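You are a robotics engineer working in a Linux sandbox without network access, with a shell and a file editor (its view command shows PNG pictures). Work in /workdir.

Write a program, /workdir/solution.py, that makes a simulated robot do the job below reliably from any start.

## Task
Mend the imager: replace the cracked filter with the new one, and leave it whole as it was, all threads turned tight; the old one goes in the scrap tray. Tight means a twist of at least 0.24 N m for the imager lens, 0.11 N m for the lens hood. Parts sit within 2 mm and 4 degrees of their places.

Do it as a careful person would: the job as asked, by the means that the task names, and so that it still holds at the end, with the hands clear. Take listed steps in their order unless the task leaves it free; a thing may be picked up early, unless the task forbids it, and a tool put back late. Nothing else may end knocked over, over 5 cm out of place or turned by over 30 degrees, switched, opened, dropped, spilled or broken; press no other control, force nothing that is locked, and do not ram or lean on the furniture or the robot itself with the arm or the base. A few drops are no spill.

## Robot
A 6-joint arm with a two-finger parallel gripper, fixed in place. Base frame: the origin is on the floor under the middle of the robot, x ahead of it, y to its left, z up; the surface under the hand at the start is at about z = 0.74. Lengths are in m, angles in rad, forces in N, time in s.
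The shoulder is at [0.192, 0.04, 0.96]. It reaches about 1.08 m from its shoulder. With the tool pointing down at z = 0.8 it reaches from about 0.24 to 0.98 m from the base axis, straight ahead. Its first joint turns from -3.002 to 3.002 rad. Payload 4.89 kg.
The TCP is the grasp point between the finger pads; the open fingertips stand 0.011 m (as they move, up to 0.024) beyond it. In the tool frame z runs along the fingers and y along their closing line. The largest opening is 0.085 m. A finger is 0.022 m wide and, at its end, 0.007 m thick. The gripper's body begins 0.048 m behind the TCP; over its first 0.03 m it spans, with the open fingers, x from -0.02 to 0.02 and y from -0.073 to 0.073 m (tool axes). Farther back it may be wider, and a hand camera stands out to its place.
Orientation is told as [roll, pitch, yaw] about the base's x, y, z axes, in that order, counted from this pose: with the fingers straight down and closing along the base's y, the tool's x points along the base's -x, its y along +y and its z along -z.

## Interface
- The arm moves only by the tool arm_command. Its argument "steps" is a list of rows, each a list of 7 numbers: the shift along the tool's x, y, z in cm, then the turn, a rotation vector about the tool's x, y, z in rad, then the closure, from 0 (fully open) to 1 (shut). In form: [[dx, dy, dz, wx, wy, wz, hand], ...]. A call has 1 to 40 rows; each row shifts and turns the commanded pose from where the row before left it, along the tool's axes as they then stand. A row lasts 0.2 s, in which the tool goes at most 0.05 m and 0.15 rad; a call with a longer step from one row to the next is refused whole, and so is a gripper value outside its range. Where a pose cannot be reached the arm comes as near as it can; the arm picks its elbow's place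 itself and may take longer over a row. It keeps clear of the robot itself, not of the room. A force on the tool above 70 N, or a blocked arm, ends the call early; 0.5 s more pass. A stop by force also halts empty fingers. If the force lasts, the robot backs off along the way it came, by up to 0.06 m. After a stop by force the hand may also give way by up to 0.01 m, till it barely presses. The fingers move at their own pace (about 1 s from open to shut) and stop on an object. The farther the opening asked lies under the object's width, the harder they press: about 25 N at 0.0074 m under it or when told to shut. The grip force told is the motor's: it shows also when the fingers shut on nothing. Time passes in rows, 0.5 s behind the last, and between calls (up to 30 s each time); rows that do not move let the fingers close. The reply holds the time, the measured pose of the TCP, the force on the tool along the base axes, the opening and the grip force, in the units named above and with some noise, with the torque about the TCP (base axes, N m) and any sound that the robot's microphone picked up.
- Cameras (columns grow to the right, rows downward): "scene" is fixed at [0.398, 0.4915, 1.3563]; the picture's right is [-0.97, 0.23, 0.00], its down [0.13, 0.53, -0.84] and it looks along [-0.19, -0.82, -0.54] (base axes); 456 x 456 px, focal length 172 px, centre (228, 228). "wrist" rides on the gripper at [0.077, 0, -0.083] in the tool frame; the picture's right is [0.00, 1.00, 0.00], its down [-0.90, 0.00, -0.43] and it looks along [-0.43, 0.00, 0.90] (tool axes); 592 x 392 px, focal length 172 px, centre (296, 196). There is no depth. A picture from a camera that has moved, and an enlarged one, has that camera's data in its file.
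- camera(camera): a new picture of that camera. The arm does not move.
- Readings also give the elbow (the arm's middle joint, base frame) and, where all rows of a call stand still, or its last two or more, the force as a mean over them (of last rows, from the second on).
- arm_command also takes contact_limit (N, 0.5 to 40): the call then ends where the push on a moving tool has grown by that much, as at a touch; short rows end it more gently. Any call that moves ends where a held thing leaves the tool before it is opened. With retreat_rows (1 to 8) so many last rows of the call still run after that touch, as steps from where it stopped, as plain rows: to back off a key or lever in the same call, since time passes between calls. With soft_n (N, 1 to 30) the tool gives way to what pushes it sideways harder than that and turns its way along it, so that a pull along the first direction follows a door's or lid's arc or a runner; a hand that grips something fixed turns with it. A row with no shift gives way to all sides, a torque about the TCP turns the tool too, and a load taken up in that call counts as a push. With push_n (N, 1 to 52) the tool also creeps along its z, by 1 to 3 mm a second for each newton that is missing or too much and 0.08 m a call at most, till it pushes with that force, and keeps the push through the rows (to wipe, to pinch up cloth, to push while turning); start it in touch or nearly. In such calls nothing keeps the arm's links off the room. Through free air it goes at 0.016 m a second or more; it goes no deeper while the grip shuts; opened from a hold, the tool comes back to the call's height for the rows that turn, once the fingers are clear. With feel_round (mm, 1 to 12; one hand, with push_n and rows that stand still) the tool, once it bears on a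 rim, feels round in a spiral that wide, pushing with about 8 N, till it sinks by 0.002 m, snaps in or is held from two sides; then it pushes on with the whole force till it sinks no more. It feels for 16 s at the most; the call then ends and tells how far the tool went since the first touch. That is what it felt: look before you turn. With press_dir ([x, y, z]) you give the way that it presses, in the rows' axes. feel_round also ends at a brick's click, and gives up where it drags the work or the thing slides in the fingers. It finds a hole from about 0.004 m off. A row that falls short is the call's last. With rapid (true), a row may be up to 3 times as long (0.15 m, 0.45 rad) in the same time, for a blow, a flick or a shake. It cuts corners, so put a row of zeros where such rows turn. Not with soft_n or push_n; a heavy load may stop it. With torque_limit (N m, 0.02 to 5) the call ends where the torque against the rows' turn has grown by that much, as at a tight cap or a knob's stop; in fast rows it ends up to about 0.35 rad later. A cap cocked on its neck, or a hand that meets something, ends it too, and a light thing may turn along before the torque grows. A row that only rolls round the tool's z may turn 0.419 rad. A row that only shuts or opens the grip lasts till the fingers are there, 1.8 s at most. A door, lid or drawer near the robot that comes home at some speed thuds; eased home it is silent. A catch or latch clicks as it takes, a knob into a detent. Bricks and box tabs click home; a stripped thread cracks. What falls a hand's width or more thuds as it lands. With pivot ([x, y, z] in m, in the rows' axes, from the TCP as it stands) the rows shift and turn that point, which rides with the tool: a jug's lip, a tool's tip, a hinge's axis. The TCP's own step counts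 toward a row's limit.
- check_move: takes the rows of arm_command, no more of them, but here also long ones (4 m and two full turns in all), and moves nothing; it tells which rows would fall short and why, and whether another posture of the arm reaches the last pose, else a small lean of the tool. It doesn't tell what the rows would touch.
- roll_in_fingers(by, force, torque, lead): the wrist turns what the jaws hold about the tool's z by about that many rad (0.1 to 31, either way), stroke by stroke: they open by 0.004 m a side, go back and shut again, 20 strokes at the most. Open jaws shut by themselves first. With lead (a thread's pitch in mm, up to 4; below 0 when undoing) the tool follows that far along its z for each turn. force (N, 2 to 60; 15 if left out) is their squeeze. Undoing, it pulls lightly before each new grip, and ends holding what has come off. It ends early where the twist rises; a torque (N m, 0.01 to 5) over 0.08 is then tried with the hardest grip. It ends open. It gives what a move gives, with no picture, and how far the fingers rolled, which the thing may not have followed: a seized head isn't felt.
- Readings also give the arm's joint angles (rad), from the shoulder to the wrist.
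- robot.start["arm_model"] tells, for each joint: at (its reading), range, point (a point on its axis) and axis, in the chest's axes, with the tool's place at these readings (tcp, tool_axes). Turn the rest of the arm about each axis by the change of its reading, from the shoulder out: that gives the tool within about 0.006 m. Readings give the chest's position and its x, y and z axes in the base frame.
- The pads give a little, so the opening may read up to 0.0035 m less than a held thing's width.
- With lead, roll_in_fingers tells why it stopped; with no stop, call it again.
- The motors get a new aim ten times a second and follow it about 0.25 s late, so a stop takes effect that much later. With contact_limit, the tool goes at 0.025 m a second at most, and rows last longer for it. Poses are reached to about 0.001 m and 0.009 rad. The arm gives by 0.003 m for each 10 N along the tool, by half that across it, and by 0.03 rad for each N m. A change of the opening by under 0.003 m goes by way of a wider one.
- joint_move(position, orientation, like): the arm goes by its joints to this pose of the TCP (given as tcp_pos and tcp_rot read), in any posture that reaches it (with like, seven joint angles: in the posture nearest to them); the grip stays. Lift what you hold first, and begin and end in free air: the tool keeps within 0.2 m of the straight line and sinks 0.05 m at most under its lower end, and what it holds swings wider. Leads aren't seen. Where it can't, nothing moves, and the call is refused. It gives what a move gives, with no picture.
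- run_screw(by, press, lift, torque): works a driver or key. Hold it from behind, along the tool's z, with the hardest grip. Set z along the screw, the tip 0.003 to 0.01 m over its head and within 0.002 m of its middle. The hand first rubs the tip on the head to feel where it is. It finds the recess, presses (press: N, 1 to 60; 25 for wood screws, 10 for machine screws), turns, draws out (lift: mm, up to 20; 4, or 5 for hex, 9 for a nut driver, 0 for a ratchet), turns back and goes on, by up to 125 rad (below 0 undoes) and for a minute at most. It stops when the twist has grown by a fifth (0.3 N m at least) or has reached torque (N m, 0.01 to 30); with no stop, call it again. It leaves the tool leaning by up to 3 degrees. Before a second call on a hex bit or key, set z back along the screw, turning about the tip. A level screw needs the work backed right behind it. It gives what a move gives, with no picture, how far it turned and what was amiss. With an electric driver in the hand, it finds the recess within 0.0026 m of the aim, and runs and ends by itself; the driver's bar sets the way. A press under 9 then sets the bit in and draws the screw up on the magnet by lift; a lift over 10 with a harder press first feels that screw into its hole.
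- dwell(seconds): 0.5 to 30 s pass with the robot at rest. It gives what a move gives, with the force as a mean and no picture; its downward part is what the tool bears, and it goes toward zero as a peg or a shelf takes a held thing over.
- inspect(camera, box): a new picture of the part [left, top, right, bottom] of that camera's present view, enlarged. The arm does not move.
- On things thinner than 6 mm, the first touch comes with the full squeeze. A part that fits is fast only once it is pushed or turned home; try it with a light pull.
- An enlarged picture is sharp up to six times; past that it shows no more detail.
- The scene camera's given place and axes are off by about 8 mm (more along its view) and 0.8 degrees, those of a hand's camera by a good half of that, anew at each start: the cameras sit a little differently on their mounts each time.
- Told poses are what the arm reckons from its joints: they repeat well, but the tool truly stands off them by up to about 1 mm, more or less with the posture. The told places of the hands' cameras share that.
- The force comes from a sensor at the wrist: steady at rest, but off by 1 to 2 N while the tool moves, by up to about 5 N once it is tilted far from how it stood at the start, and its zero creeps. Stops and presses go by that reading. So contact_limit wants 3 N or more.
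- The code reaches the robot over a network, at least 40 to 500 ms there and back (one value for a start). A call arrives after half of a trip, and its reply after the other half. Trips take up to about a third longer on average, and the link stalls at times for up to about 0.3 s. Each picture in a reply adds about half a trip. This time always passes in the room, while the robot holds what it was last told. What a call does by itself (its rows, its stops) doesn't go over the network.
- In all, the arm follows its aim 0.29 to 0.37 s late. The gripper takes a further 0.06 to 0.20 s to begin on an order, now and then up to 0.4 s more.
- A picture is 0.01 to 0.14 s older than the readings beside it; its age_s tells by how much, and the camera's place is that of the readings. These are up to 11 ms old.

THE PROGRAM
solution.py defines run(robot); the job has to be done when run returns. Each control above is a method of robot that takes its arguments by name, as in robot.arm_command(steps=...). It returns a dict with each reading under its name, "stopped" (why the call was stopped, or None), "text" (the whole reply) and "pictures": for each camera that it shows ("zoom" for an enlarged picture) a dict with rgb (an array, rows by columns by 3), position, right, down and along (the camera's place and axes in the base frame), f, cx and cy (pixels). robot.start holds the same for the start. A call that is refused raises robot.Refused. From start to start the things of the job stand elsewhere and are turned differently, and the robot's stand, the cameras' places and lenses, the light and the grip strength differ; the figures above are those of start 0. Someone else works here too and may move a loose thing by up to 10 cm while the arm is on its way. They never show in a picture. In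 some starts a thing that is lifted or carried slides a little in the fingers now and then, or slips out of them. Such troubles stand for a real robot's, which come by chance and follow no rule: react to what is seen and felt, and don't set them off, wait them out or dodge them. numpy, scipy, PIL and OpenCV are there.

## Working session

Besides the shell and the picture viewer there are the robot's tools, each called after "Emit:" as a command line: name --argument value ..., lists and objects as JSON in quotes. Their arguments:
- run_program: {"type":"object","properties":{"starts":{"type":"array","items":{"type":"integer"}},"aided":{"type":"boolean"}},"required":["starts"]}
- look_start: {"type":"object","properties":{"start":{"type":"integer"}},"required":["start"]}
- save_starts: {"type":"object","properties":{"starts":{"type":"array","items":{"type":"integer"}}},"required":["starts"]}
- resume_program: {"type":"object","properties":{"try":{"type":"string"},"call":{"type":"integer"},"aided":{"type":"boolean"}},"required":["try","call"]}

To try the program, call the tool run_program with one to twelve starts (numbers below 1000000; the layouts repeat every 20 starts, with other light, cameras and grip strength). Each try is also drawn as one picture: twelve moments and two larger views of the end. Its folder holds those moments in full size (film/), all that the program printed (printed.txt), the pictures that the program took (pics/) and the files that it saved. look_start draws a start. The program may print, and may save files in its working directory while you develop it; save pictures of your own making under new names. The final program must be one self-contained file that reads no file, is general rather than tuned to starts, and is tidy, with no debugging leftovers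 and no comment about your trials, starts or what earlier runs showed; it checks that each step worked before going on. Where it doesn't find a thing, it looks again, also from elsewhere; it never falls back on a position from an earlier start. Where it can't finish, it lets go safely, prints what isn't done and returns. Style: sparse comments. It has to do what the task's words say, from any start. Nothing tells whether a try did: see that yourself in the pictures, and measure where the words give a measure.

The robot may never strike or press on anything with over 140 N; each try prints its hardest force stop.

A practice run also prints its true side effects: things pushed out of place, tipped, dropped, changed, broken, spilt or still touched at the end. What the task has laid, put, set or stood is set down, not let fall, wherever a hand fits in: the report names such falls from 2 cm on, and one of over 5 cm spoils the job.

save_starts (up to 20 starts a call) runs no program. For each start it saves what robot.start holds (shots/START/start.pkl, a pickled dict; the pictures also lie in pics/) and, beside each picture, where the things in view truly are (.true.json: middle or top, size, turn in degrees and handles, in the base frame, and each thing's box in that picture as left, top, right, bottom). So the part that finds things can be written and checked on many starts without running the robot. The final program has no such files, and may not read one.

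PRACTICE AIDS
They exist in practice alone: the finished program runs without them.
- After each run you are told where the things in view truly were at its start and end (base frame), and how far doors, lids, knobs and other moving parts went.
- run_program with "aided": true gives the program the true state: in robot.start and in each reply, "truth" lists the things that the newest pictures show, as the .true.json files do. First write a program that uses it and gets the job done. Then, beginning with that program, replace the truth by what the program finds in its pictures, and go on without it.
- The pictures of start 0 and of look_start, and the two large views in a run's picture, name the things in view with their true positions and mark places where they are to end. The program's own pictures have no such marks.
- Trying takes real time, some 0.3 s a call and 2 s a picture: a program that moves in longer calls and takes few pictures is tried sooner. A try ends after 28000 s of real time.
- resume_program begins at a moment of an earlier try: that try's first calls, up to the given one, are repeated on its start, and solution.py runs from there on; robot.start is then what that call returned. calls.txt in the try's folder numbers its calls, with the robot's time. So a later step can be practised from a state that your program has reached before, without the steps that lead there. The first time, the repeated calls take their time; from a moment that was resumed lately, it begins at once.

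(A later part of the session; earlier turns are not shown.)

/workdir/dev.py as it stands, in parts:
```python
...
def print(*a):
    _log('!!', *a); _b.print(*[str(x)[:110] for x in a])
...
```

Emit:
run_program --starts '[503,504,506,509,511,512,513,515,517,519]'

```text
start 503: the program ran to its end; ended at 434 s after 173 calls; force stops 0; side effects: none; picture: runs/037_start503/film.png
truly, at the start (base frame, m): new filter middle [0.413, 0.515, 0.747], turned -130.0 degrees; lamp ring middle [0.444, 0.685, 0.803], turned -90.0 degrees; imager lens middle [0.444, 0.685, 0.832], turned -90.0 degrees; lens hood middle [0.444, 0.685, 0.864], turned -90.0 degrees
truly, at the end (base frame, m): new filter middle [0.444, 0.685, 0.861], turned -132.0 degrees; lamp ring middle [0.444, 0.685, 0.803], turned -90.0 degrees; imager lens middle [0.444, 0.685, 0.832], turned -90.0 degrees; lens hood middle [0.444, 0.685, 0.864], turned 11.0 degrees; cracked filter middle [0.433, 0.86, 0.751], turned 116.0 degrees; scrap tray inside top [0.434, 0.86, 0.744], turned 90.0 degrees; scrap tray middle [0.434, 0.86, 0.753], turned -90.0 degrees; leaflet middle [0.766, 0.721, 0.873], turned -81.0 degrees
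truly, parts that move: brown mailer left inner wall turns from 90 (shut) to 0 (open) degrees: 0 at the start, 0 to 0 on the way, 0 at the end; brown mailer left wall top turns from 90 (shut) to 0 (open) degrees: -0 at the start, -0 to -0 on the way, -0 at the end; brown mailer left lid wing turns from 90 (shut) to 0 (open) degrees: 0 at the start, 0 to 0 on the way, 0 at the end; brown mailer left back ear turns from 90 (shut) to 0 (open) degrees: 0 at the start, 0 to 0 on the way, 0 at the end; brown mailer left outer wall turns from 90 (shut) to 0 (open) degrees: -0 at the start, -0 to -0 on the way, -0 at the end; brown mailer left front ear turns from 90 (shut) to 0 (open) degrees: -0 at the start, -0 to -0 on the way, -0 at the end; brown mailer back wall turns from 90 (shut) to 0 (open) degrees: -0 at the start, -0 to -0 on the way, -0 at the end

start 504: the program ran to its end; ended at 511 s after 207 calls; force stops 0; side effects: none; picture: runs/037_start504/film.png
truly, at the start (base frame, m): new filter middle [0.527, 0.711, 0.747], turned 173.0 degrees; lamp ring middle [0.444, 0.635, 0.803], turned -90.0 degrees; imager lens middle [0.444, 0.635, 0.832], turned -90.0 degrees; lens hood middle [0.444, 0.635, 0.864], turned -90.0 degrees; cracked filter middle [0.444, 0.635, 0.861], turned -90.0 degrees; scrap tray inside top [0.434, 0.81, 0.744], turned 90.0 degrees; brown mailer left lid wing middle [0.542, 0.172, 0.741], turned to 0.0 degrees (shut 90.0, open 0.0); brown mailer left back ear middle [0.463, 0.18, 0.741], turned to 0.0 degrees (shut 90.0, open 0.0); loan battery middle [0.514, 0.333, 0.753], turned -2.0 degrees; brown mailer left wall top middle [0.388, 0.215, 0.741], turned to -0.0 degrees (shut 90.0, open 0.0); brown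 mailer left outer wall middle [0.388, 0.187, 0.741], turned to -0.0 degrees (shut 90.0, open 0.0); brown mailer lid middle [0.541, 0.065, 0.741], turned to -0.0 degrees (shut 90.0, open 0.0); brown mailer left inner wall middle [0.388, 0.243, 0.741], turned to 0.0 degrees (shut 90.0, open 0.0); brown mailer back wall middle [0.465, 0.065, 0.741], turned to -0.0 degrees (shut 90.0, open 0.0); brown mailer tuck flap middle [0.614, 0.065, 0.741], turned to -0.0 degrees (shut 90.0, open 0.0); brown mailer middle [0.388, 0.065, 0.741], turned -90.0 degrees
truly, at the end (base frame, m): new filter middle [0.444, 0.635, 0.861], turned 166.0 degrees; lamp ring middle [0.444, 0.635, 0.803], turned -90.0 degrees; imager lens middle [0.444, 0.635, 0.832], turned -90.0 degrees; lens hood middle [0.444, 0.635, 0.864], turned 22.0 degrees; cracked filter middle [0.434, 0.811, 0.751], turned -110.0 degrees; scrap tray inside top [0.434, 0.81, 0.744], turned 90.0 degrees; scrap tray middle [0.434, 0.81, 0.753], turned -90.0 degrees; leaflet middle [0.735, 0.675, 0.873], turned -101.0 degrees
truly, parts that move: brown mailer left lid wing turns from 90 (shut) to 0 (open) degrees: 0 at the start, 0 to 0 on the way, 0 at the end; brown mailer left back ear turns from 90 (shut) to 0 (open) degrees: 0 at the start, 0 to 0 on the way, 0 at the end; brown mailer left wall top turns from 90 (shut) to 0 (open) degrees: -0 at the start, -0 to -0 on the way, -0 at the end; brown mailer left outer wall turns from 90 (shut) to 0 (open) degrees: -0 at the start, -0 to -0 on the way, -0 at the end; brown mailer lid turns from 90 (shut) to 0 (open) degrees: -0 at the start, -0 to -0 on the way, -0 at the end; brown mailer left inner wall turns from 90 (shut) to 0 (open) degrees: 0 at the start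, 0 to 0 on the way, 0 at the end; brown mailer back wall turns from 90 (shut) to 0 (open) degrees: -0 at the start, -0 to -0 on the way, -0 at the end; brown mailer tuck flap turns from 90 (shut) to 0 (open) degrees: -0 at the start, -0 to -0 on the way, -0 at the end
Trouble while trying to seat the new filter: stopped in row 7: the held thing left the tool; the commanded pose is now the measured one

start 506: the program ran to its end; ended at 492 s after 199 calls; force stops 0; side effects: none; picture: runs/037_start506/film.png
truly, at the start (base frame, m): new filter middle [0.289, 0.654, 0.747], turned -85.0 degrees; lamp ring middle [0.394, 0.585, 0.803], turned -90.0 degrees; imager lens middle [0.394, 0.585, 0.832], turned -90.0 degrees; lens hood middle [0.394, 0.585, 0.864], turned -90.0 degrees; cracked filter middle [0.394, 0.585, 0.861], turned -90.0 degrees; scrap tray inside top [0.384, 0.76, 0.744], turned 90.0 degrees; loan battery middle [0.464, 0.283, 0.753], turned -2.0 degrees; brown mailer left inner wall middle [0.338, 0.193, 0.741], turned to 0.0 degrees (shut 90.0, open 0.0); brown mailer left wall top middle [0.338, 0.165, 0.741], turned to -0.0 degrees (shut 90.0, open 0.0); brown mailer left back ear middle [0.413, 0.13, 0.741], turned to 0.0 degrees (shut 90.0, open 0.0); brown mailer left lid wing middle [0.492, 0.122, 0.741], turned to 0.0 degrees (shut 90.0, open 0.0); brown mailer left outer wall middle [0.338, 0.137, 0.741], turned to -0.0 degrees (shut 90.0, open 0.0); brown mailer left front ear middle [0.263, 0.13, 0.741], turned to -0.0 degrees (shut 90.0, open 0.0)
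truly, at the end (base frame, m): new filter middle [0.394, 0.585, 0.861], turned -79.0 degrees; lamp ring middle [0.394, 0.585, 0.803], turned -90.0 degrees; imager lens middle [0.394, 0.585, 0.832], turned -90.0 degrees; lens hood middle [0.394, 0.585, 0.864], turned 2.0 degrees; cracked filter middle [0.385, 0.76, 0.751], turned -102.0 degrees; scrap tray inside top [0.384, 0.76, 0.744], turned 90.0 degrees; scrap tray middle [0.384, 0.76, 0.753], turned -90.0 degrees; leaflet middle [0.698, 0.695, 0.873], turned -77.0 degrees
truly, parts that move: brown mailer left inner wall turns from 90 (shut) to 0 (open) degrees: 0 at the start, 0 to 0 on the way, 0 at the end; brown mailer left wall top turns from 90 (shut) to 0 (open) degrees: -0 at the start, -0 to -0 on the way, -0 at the end; brown mailer left back ear turns from 90 (shut) to 0 (open) degrees: 0 at the start, 0 to 0 on the way, 0 at the end; brown mailer left lid wing turns from 90 (shut) to 0 (open) degrees: 0 at the start, 0 to 0 on the way, 0 at the end; brown mailer left outer wall turns from 90 (shut) to 0 (open) degrees: -0 at the start, -0 to -0 on the way, -0 at the end; brown mailer left front ear turns from 90 (shut) to 0 (open) degrees: -0 at the start, -0 to -0 on the way, -0 at the end
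Trouble while trying to seat the new filter: the new filter is not in the fingers

start 509: the program ran to its end; ended at 402 s after 169 calls; force stops 0; side effects: none; picture: runs/037_start509/film.png
truly, at the start (base frame, m): new filter middle [0.39, 0.747, 0.747], turned 91.0 degrees; lamp ring middle [0.494, 0.685, 0.803], turned -90.0 degrees; imager lens middle [0.494, 0.685, 0.832], turned -90.0 degrees; lens hood middle [0.494, 0.685, 0.864], turned -90.0 degrees; cracked filter middle [0.494, 0.685, 0.861], turned -90.0 degrees; scrap tray inside top [0.484, 0.86, 0.744], turned 90.0 degrees; brown mailer left inner wall middle [0.438, 0.293, 0.741], turned to 0.0 degrees (shut 90.0, open 0.0); brown mailer left front ear middle [0.363, 0.23, 0.741], turned to -0.0 degrees (shut 90.0, open 0.0); brown mailer left wall top middle [0.438, 0.265, 0.741], turned to -0.0 degrees (shut 90.0, open 0.0); brown mailer left outer wall middle [0.438, 0.237, 0.741], turned to -0.0 degrees (shut 90.0, open 0.0); loan battery middle [0.564, 0.383, 0.753], turned -2.0 degrees
truly, at the end (base frame, m): new filter middle [0.494, 0.685, 0.861], turned 91.0 degrees; lamp ring middle [0.494, 0.685, 0.803], turned -90.0 degrees; imager lens middle [0.494, 0.685, 0.832], turned -90.0 degrees; lens hood middle [0.494, 0.685, 0.864], turned -88.0 degrees; cracked filter middle [0.478, 0.857, 0.751], turned -75.0 degrees; scrap tray inside top [0.484, 0.86, 0.744], turned 90.0 degrees; leaflet middle [0.719, 0.81, 0.873], turned -77.0 degrees; scrap tray middle [0.484, 0.86, 0.753], turned -90.0 degrees; loan battery middle [0.564, 0.383, 0.753], turned -2.0 degrees
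truly, parts that move: brown mailer left inner wall turns from 90 (shut) to 0 (open) degrees: 0 at the start, 0 to 0 on the way, 0 at the end; brown mailer left front ear turns from 90 (shut) to 0 (open) degrees: -0 at the start, -0 to -0 on the way, -0 at the end; brown mailer left wall top turns from 90 (shut) to 0 (open) degrees: -0 at the start, -0 to -0 on the way, -0 at the end; brown mailer left outer wall turns from 90 (shut) to 0 (open) degrees: -0 at the start, -0 to -0 on the way, -0 at the end; brown mailer left back ear turns from 90 (shut) to 0 (open) degrees: 0 at the start, 0 to 0 on the way, 0 at the end; brown mailer left lid wing turns from 90 (shut) to 0 (open) degrees: 0 at the start, 0 to 0 on the way, 0 at the end; brown mailer front wall turns from 90 (shut) to 0 (open) degrees: 0 at the start, 0 to 0 on the way, 0 at the end; brown mailer back wall turns from 90 (shut) to 0 (open) degrees: -0 at the start, -0 to -0 on the way, -0 at the end

start 511: the program ran to its end; ended at 697 s after 208 calls; force stops 0; side effects: none; picture: runs/037_start511/film.png
truly, at the start (base frame, m): new filter middle [0.507, 0.564, 0.747], turned 108.0 degrees; lamp ring middle [0.394, 0.735, 0.803], turned -90.0 degrees; imager lens middle [0.394, 0.735, 0.832], turned -90.0 degrees; lens hood middle [0.394, 0.735, 0.864], turned -90.0 degrees; cracked filter middle [0.394, 0.735, 0.861], turned -90.0 degrees; scrap tray inside top [0.271, 0.614, 0.744], turned 39.0 degrees; brown mailer left inner wall middle [0.338, 0.343, 0.741], turned to 0.0 degrees (shut 90.0, open 0.0); scrap tray middle [0.271, 0.614, 0.753], turned -141.0 degrees; brown mailer left wall top middle [0.338, 0.315, 0.741], turned to -0.0 degrees (shut 90.0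, open 0.0); loan battery middle [0.464, 0.433, 0.753], turned -2.0 degrees; brown mailer left front ear middle [0.263, 0.28, 0.741], turned to -0.0 degrees (shut 90.0, open 0.0); brown mailer left outer wall middle [0.338, 0.287, 0.741], turned to -0.0 degrees (shut 90.0, open 0.0); brown mailer left back ear middle [0.413, 0.28, 0.741], turned to 0.0 degrees (shut 90.0, open 0.0)
truly, at the end (base frame, m): new filter middle [0.394, 0.735, 0.861], turned 106.0 degrees; lamp ring middle [0.394, 0.735, 0.803], turned -90.0 degrees; imager lens middle [0.394, 0.735, 0.832], turned -90.0 degrees; lens hood middle [0.394, 0.735, 0.864], turned 129.0 degrees; cracked filter middle [0.272, 0.614, 0.751], turned -173.0 degrees; scrap tray inside top [0.271, 0.614, 0.744], turned 39.0 degrees; leaflet middle [0.569, 0.823, 0.873], turned -94.0 degrees; scrap tray middle [0.271, 0.614, 0.753], turned -141.0 degrees
truly, parts that move: brown mailer left inner wall turns from 90 (shut) to 0 (open) degrees: 0 at the start, 0 to 0 on the way, 0 at the end; brown mailer left wall top turns from 90 (shut) to 0 (open) degrees: -0 at the start, -0 to -0 on the way, -0 at the end; brown mailer left front ear turns from 90 (shut) to 0 (open) degrees: -0 at the start, -0 to -0 on the way, -0 at the end; brown mailer left outer wall turns from 90 (shut) to 0 (open) degrees: -0 at the start, -0 to -0 on the way, -0 at the end; brown mailer left back ear turns from 90 (shut) to 0 (open) degrees: 0 at the start, 0 to 0 on the way, 0 at the end; brown mailer front wall turns from 90 (shut) to 0 (open) degrees: 0 at the start, 0 to 0 on the way, 0 at the end; brown mailer left lid wing turns from 90 (shut) to 0 (open) degrees: 0 at the start, 0 to 0 on the way, 0 at the end; brown mailer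 lid turns from 90 (shut) to 0 (open) degrees: -0 at the start, -0 to -0 on the way, -0 at the end
Trouble while trying to screw the hood on: the hood is slack just short of its stop, and is to be set on anew

start 512: the program ran to its end; ended at 664 s after 197 calls; force stops 0; side effects: none; picture: runs/037_start512/film.png
truly, at the start (base frame, m): new filter middle [0.503, 0.517, 0.747], turned 150.0 degrees; lamp ring middle [0.494, 0.635, 0.803], turned -90.0 degrees; imager lens middle [0.494, 0.635, 0.832], turned -90.0 degrees; lens hood middle [0.494, 0.635, 0.864], turned -90.0 degrees; cracked filter middle [0.494, 0.635, 0.861], turned -90.0 degrees; scrap tray inside top [0.398, 0.621, 0.744], turned 94.0 degrees; brown mailer left front ear middle [0.363, 0.18, 0.741], turned to -0.0 degrees (shut 90.0, open 0.0); brown mailer left inner wall middle [0.438, 0.243, 0.741], turned to 0.0 degrees (shut 90.0, open 0.0); brown mailer left wall top middle [0.438, 0.215, 0.741], turned to -0.0 degrees (shut 90.0, open 0.0); brown mailer left outer wall middle [0.438, 0.187, 0.741], turned to -0.0 degrees (shut 90.0, open 0.0); brown mailer left back ear middle [0.513, 0.18, 0.741], turned to 0.0 degrees (shut 90.0, open 0.0); brown mailer front wall middle [0.361, 0.065, 0.741], turned to 0.0 degrees (shut 90.0, open 0.0); loan battery middle [0.564, 0.333, 0.753], turned -2.0 degrees; brown mailer middle [0.438, 0.065, 0.741], turned -90.0 degrees; brown mailer back wall middle [0.515, 0.065, 0.741], turned to -0.0 degrees (shut 90.0, open 0.0); brown mailer left lid wing middle [0.592, 0.172, 0.741], turned to 0.0 degrees (shut 90.0, open 0.0)
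truly, at the end (base frame, m): new filter middle [0.494, 0.635, 0.861], turned 150.0 degrees; lamp ring middle [0.494, 0.635, 0.803], turned -90.0 degrees; imager lens middle [0.494, 0.635, 0.832], turned -90.0 degrees; lens hood middle [0.494, 0.635, 0.864], turned 91.0 degrees; cracked filter middle [0.399, 0.622, 0.751], turned 81.0 degrees; scrap tray inside top [0.398, 0.621, 0.744], turned 94.0 degrees; scrap tray middle [0.398, 0.621, 0.753], turned -86.0 degrees; leaflet middle [0.712, 0.749, 0.873], turned -102.0 degrees
truly, parts that move: brown mailer left front ear turns from 90 (shut) to 0 (open) degrees: -0 at the start, -0 to -0 on the way, -0 at the end; brown mailer left inner wall turns from 90 (shut) to 0 (open) degrees: 0 at the start, 0 to 0 on the way, 0 at the end; brown mailer left wall top turns from 90 (shut) to 0 (open) degrees: -0 at the start, -0 to -0 on the way, -0 at the end; brown mailer left outer wall turns from 90 (shut) to 0 (open) degrees: -0 at the start, -0 to -0 on the way, -0 at the end; brown mailer left back ear turns from 90 (shut) to 0 (open) degrees: 0 at the start, 0 to 0 on the way, 0 at the end; brown mailer front wall turns from 90 (shut) to 0 (open) degrees: 0 at the start, 0 to 0 on the way, 0 at the end; brown mailer back wall turns from 90 (shut) to 0 (open) degrees: -0 at the start, -0 to -0 on the way, -0 at the end; brown mailer left lid wing turns from 90 (shut) to 0 (open) degrees: 0 at the start, 0 to 0 on the way, 0 at the end
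Trouble while trying to screw the hood on: the hood is slack just short of its stop, and is to be set on anew

start 513: the program ran to its end; ended at 407 s after 166 calls; force stops 0; side effects: none; picture: runs/037_start513/film.png
truly, at the start (base frame, m): new filter middle [0.548, 0.566, 0.747], turned -40.0 degrees; lamp ring middle [0.444, 0.585, 0.803], turned -90.0 degrees; imager lens middle [0.444, 0.585, 0.832], turned -90.0 degrees; lens hood middle [0.444, 0.585, 0.864], turned -90.0 degrees; cracked filter middle [0.444, 0.585, 0.861], turned -90.0 degrees; scrap tray inside top [0.434, 0.76, 0.744], turned 90.0 degrees
truly, at the end (base frame, m): new filter middle [0.444, 0.585, 0.861], turned -42.0 degrees; lamp ring middle [0.444, 0.585, 0.803], turned -90.0 degrees; imager lens middle [0.444, 0.585, 0.832], turned -90.0 degrees; lens hood middle [0.444, 0.585, 0.864], turned 21.0 degrees; cracked filter middle [0.434, 0.761, 0.751], turned -101.0 degrees; scrap tray inside top [0.434, 0.76, 0.744], turned 90.0 degrees; scrap tray middle [0.434, 0.76, 0.753], turned -90.0 degrees; leaflet middle [0.748, 0.627, 0.873], turned -100.0 degrees
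truly, parts that move: brown mailer left inner wall turns from 90 (shut) to 0 (open) degrees: 0 at the start, 0 to 0 on the way, 0 at the end; brown mailer left wall top turns from 90 (shut) to 0 (open) degrees: -0 at the start, -0 to -0 on the way, -0 at the end; brown mailer left outer wall turns from 90 (shut) to 0 (open) degrees: -0 at the start, -0 to -0 on the way, -0 at the end; brown mailer left front ear turns from 90 (shut) to 0 (open) degrees: -0 at the start, -0 to -0 on the way, -0 at the end; brown mailer left back ear turns from 90 (shut) to 0 (open) degrees: 0 at the start, 0 to 0 on the way, 0 at the end; brown mailer left lid wing turns from 90 (shut) to 0 (open) degrees: 0 at the start, 0 to 0 on the way, 0 at the end; brown mailer front wall turns from 90 (shut) to 0 (open) degrees: 0 at the start, 0 to 0 on the way, 0 at the end

start 515: the program ran to its end; ended at 410 s after 164 calls; force stops 0; side effects: none; picture: runs/037_start515/film.png
truly, at the start (base frame, m): new filter middle [0.271, 0.491, 0.747], turned -44.0 degrees; lamp ring middle [0.394, 0.635, 0.803], turned -90.0 degrees; imager lens middle [0.394, 0.635, 0.832], turned -90.0 degrees; lens hood middle [0.394, 0.635, 0.864], turned -90.0 degrees; cracked filter middle [0.394, 0.635, 0.861], turned -90.0 degrees; scrap tray inside top [0.384, 0.81, 0.744], turned 90.0 degrees; brown mailer left front ear middle [0.263, 0.18, 0.741], turned to -0.0 degrees (shut 90.0, open 0.0); brown mailer left inner wall middle [0.338, 0.243, 0.741], turned to 0.0 degrees (shut 90.0, open 0.0)
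truly, at the end (base frame, m): new filter middle [0.394, 0.635, 0.861], turned -45.0 degrees; lamp ring middle [0.394, 0.635, 0.803], turned -90.0 degrees; imager lens middle [0.394, 0.635, 0.832], turned -90.0 degrees; lens hood middle [0.394, 0.635, 0.864], turned 10.0 degrees; cracked filter middle [0.383, 0.811, 0.751], turned -107.0 degrees; scrap tray inside top [0.384, 0.81, 0.744], turned 90.0 degrees; leaflet middle [0.632, 0.54, 0.873], turned -91.0 degrees; scrap tray middle [0.384, 0.81, 0.753], turned -90.0 degrees; loan battery middle [0.464, 0.333, 0.753], turned -2.0 degrees
truly, parts that move: brown mailer left front ear turns from 90 (shut) to 0 (open) degrees: -0 at the start, -0 to -0 on the way, -0 at the end; brown mailer left inner wall turns from 90 (shut) to 0 (open) degrees: 0 at the start, 0 to 0 on the way, 0 at the end; brown mailer left wall top turns from 90 (shut) to 0 (open) degrees: -0 at the start, -0 to -0 on the way, -0 at the end; brown mailer left back ear turns from 90 (shut) to 0 (open) degrees: 0 at the start, 0 to 0 on the way, 0 at the end; brown mailer left outer wall turns from 90 (shut) to 0 (open) degrees: -0 at the start, -0 to -0 on the way, -0 at the end; brown mailer left lid wing turns from 90 (shut) to 0 (open) degrees: 0 at the start, 0 to 0 on the way, 0 at the end; brown mailer back wall turns from 90 (shut) to 0 (open) degrees: -0 at the start, -0 to -0 on the way, -0 at the end; brown mailer lid turns from 90 (shut) to 0 (open) degrees: -0 at the start, -0 to -0 on the way, -0 at the end

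start 517: the program ran to its end; ended at 777 s after 252 calls; force stops 0; side effects: none; picture: runs/037_start517/film.png
truly, at the start (base frame, m): new filter middle [0.281, 0.67, 0.747], turned -130.0 degrees; lamp ring middle [0.394, 0.735, 0.803], turned -90.0 degrees; imager lens middle [0.394, 0.735, 0.832], turned -90.0 degrees; lens hood middle [0.394, 0.735, 0.864], turned -90.0 degrees
truly, at the end (base frame, m): new filter middle [0.394, 0.735, 0.861], turned -125.0 degrees; lamp ring middle [0.394, 0.735, 0.803], turned -90.0 degrees; imager lens middle [0.394, 0.735, 0.832], turned -90.0 degrees; lens hood middle [0.394, 0.735, 0.864], turned 23.0 degrees; cracked filter middle [0.385, 0.908, 0.751], turned 104.0 degrees; scrap tray inside top [0.384, 0.91, 0.744], turned 90.0 degrees; leaflet middle [0.615, 0.804, 0.873], turned -70.0 degrees; scrap tray middle [0.384, 0.91, 0.753], turned -90.0 degrees
truly, parts that move: brown mailer left inner wall turns from 90 (shut) to 0 (open) degrees: 0 at the start, 0 to 0 on the way, 0 at the end; brown mailer left wall top turns from 90 (shut) to 0 (open) degrees: -0 at the start, -0 to -0 on the way, -0 at the end; brown mailer left back ear turns from 90 (shut) to 0 (open) degrees: 0 at the start, 0 to 0 on the way, 0 at the end; brown mailer left lid wing turns from 90 (shut) to 0 (open) degrees: 0 at the start, 0 to 0 on the way, 0 at the end; brown mailer left outer wall turns from 90 (shut) to 0 (open) degrees: -0 at the start, -0 to -0 on the way, -0 at the end; brown mailer left front ear turns from 90 (shut) to 0 (open) degrees: -0 at the start, -0 to -0 on the way, -0 at the end; brown mailer lid turns from 90 (shut) to 0 (open) degrees: -0 at the start, -0 to -0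 on the way, -0 at the end; brown mailer back wall turns from 90 (shut) to 0 (open) degrees: -0 at the start, -0 to -0 on the way, -0 at the end
Trouble while trying to screw the hood on: the hood is slack just short of its stop, and is to be set on anew

start 519: the program ran to its end; ended at 455 s after 177 calls; force stops 0; side effects: none; picture: runs/037_start519/film.png
truly, at the start (base frame, m): new filter middle [0.34, 0.475, 0.747], turned -70.0 degrees; lamp ring middle [0.444, 0.635, 0.803], turned -90.0 degrees; imager lens middle [0.444, 0.635, 0.832], turned -90.0 degrees; lens hood middle [0.444, 0.635, 0.864], turned -90.0 degrees; scrap tray inside top [0.434, 0.81, 0.744], turned 90.0 degrees; brown mailer left inner wall middle [0.388, 0.243, 0.741], turned to 0.0 degrees (shut 90.0, open 0.0)
truly, at the end (base frame, m): new filter middle [0.444, 0.635, 0.861], turned -68.0 degrees; lamp ring middle [0.444, 0.635, 0.803], turned -90.0 degrees; imager lens middle [0.444, 0.635, 0.832], turned -90.0 degrees; lens hood middle [0.444, 0.635, 0.864], turned -101.0 degrees; cracked filter middle [0.435, 0.81, 0.751], turned -90.0 degrees; scrap tray inside top [0.434, 0.81, 0.744], turned 90.0 degrees; leaflet middle [0.654, 0.609, 0.873], turned -109.0 degrees; scrap tray middle [0.434, 0.81, 0.753], turned -90.0 degrees
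truly, parts that move: brown mailer left inner wall turns from 90 (shut) to 0 (open) degrees: 0 at the start, 0 to 0 on the way, 0 at the end; brown mailer left wall top turns from 90 (shut) to 0 (open) degrees: -0 at the start, -0 to -0 on the way, -0 at the end; brown mailer left outer wall turns from 90 (shut) to 0 (open) degrees: -0 at the start, -0 to -0 on the way, -0 at the end; brown mailer left front ear turns from 90 (shut) to 0 (open) degrees: -0 at the start, -0 to -0 on the way, -0 at the end; brown mailer left back ear turns from 90 (shut) to 0 (open) degrees: 0 at the start, 0 to 0 on the way, 0 at the end; brown mailer left lid wing turns from 90 (shut) to 0 (open) degrees: 0 at the start, 0 to 0 on the way, 0 at the end; brown mailer front wall turns from 90 (shut) to 0 (open) degrees: 0 at the start, 0 to 0 on the way, 0 at the end
```

```bash
cd /workdir && ls runs/037_start504 runs/037_start504/film; python - <<'E'
from PIL import Image
import glob
print(Image.open('runs/037_start504/film.png').size)
for f in sorted(glob.glob('runs/037_start504/film/*')): 
    if f.endswith('png'): print(f, Image.open(f).size)
E
for s in 503 504 506 509 511 512 513 515 517 519; do echo == $s; cat runs/037_start$s/printed.txt; done; grep -n -i "left the tool\|thud\|crack" runs/037_start*/calls.txt | cut -c1-260 | head -20; sed -n 95,125p runs/037_start504/calls.txt | cut -c1-200
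```

```text
runs/037_start504:
calls.txt
film
film.png
pics
printed.txt
solution.py

runs/037_start504/film:
00_0s.png
01_14s.png
02_34s.png
03_45s.png
04_66s.png
05_179s.png
06_210s.png
07_253s.png
08_297s.png
09_334s.png
10_446s.png
11_511s.png
(1280, 1000)
runs/037_start504/film/00_0s.png (640, 400)
runs/037_start504/film/01_14s.png (640, 400)
runs/037_start504/film/02_34s.png (640, 400)
runs/037_start504/film/03_45s.png (640, 400)
runs/037_start504/film/04_66s.png (640, 400)
runs/037_start504/film/05_179s.png (640, 400)
runs/037_start504/film/06_210s.png (640, 400)
runs/037_start504/film/07_253s.png (640, 400)
runs/037_start504/film/08_297s.png (640, 400)
runs/037_start504/film/09_334s.png (640, 400)
runs/037_start504/film/10_446s.png (640, 400)
runs/037_start504/film/11_511s.png (640, 400)
== 503
== 504
Trouble while trying to seat the new filter: stopped in row 7: the held thing left the tool; the commanded pose is now the measured one
== 506
Trouble while trying to seat the new filter: the new filter is not in the fingers
== 509
== 511
Trouble while trying to screw the hood on: the hood is slack just short of its stop, and is to be set on anew
== 512
Trouble while trying to screw the hood on: the hood is slack just short of its stop, and is to be set on anew
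== 513
== 515
== 517
Trouble while trying to screw the hood on: the hood is slack just short of its stop, and is to be set on anew
== 519
95 225.2 s camera
96 226.5 s arm_command
97 232.3 s arm_command
98 237.7 s arm_command
99 237.8 s inspect
100 239.5 s arm_command
101 241.3 s arm_command
102 241.4 s camera
103 243.1 s arm_command
104 245.7 s arm_command
105 245.8 s inspect
106 249.0 s arm_command
107 249.1 s inspect
108 252.7 s arm_command
109 252.9 s inspect
110 256.1 s arm_command
111 256.2 s inspect
112 259.4 s arm_command
113 266.9 s arm_command
114 269.0 s arm_command
115 274.4 s arm_command
116 277.3 s arm_command
117 278.7 s arm_command
118 281.1 s arm_command
119 282.5 s arm_command
120 284.0 s arm_command
121 286.4 s arm_command
122 288.6 s arm_command
123 290.2 s arm_command
124 290.3 s camera
125 293.5 s arm_command
```

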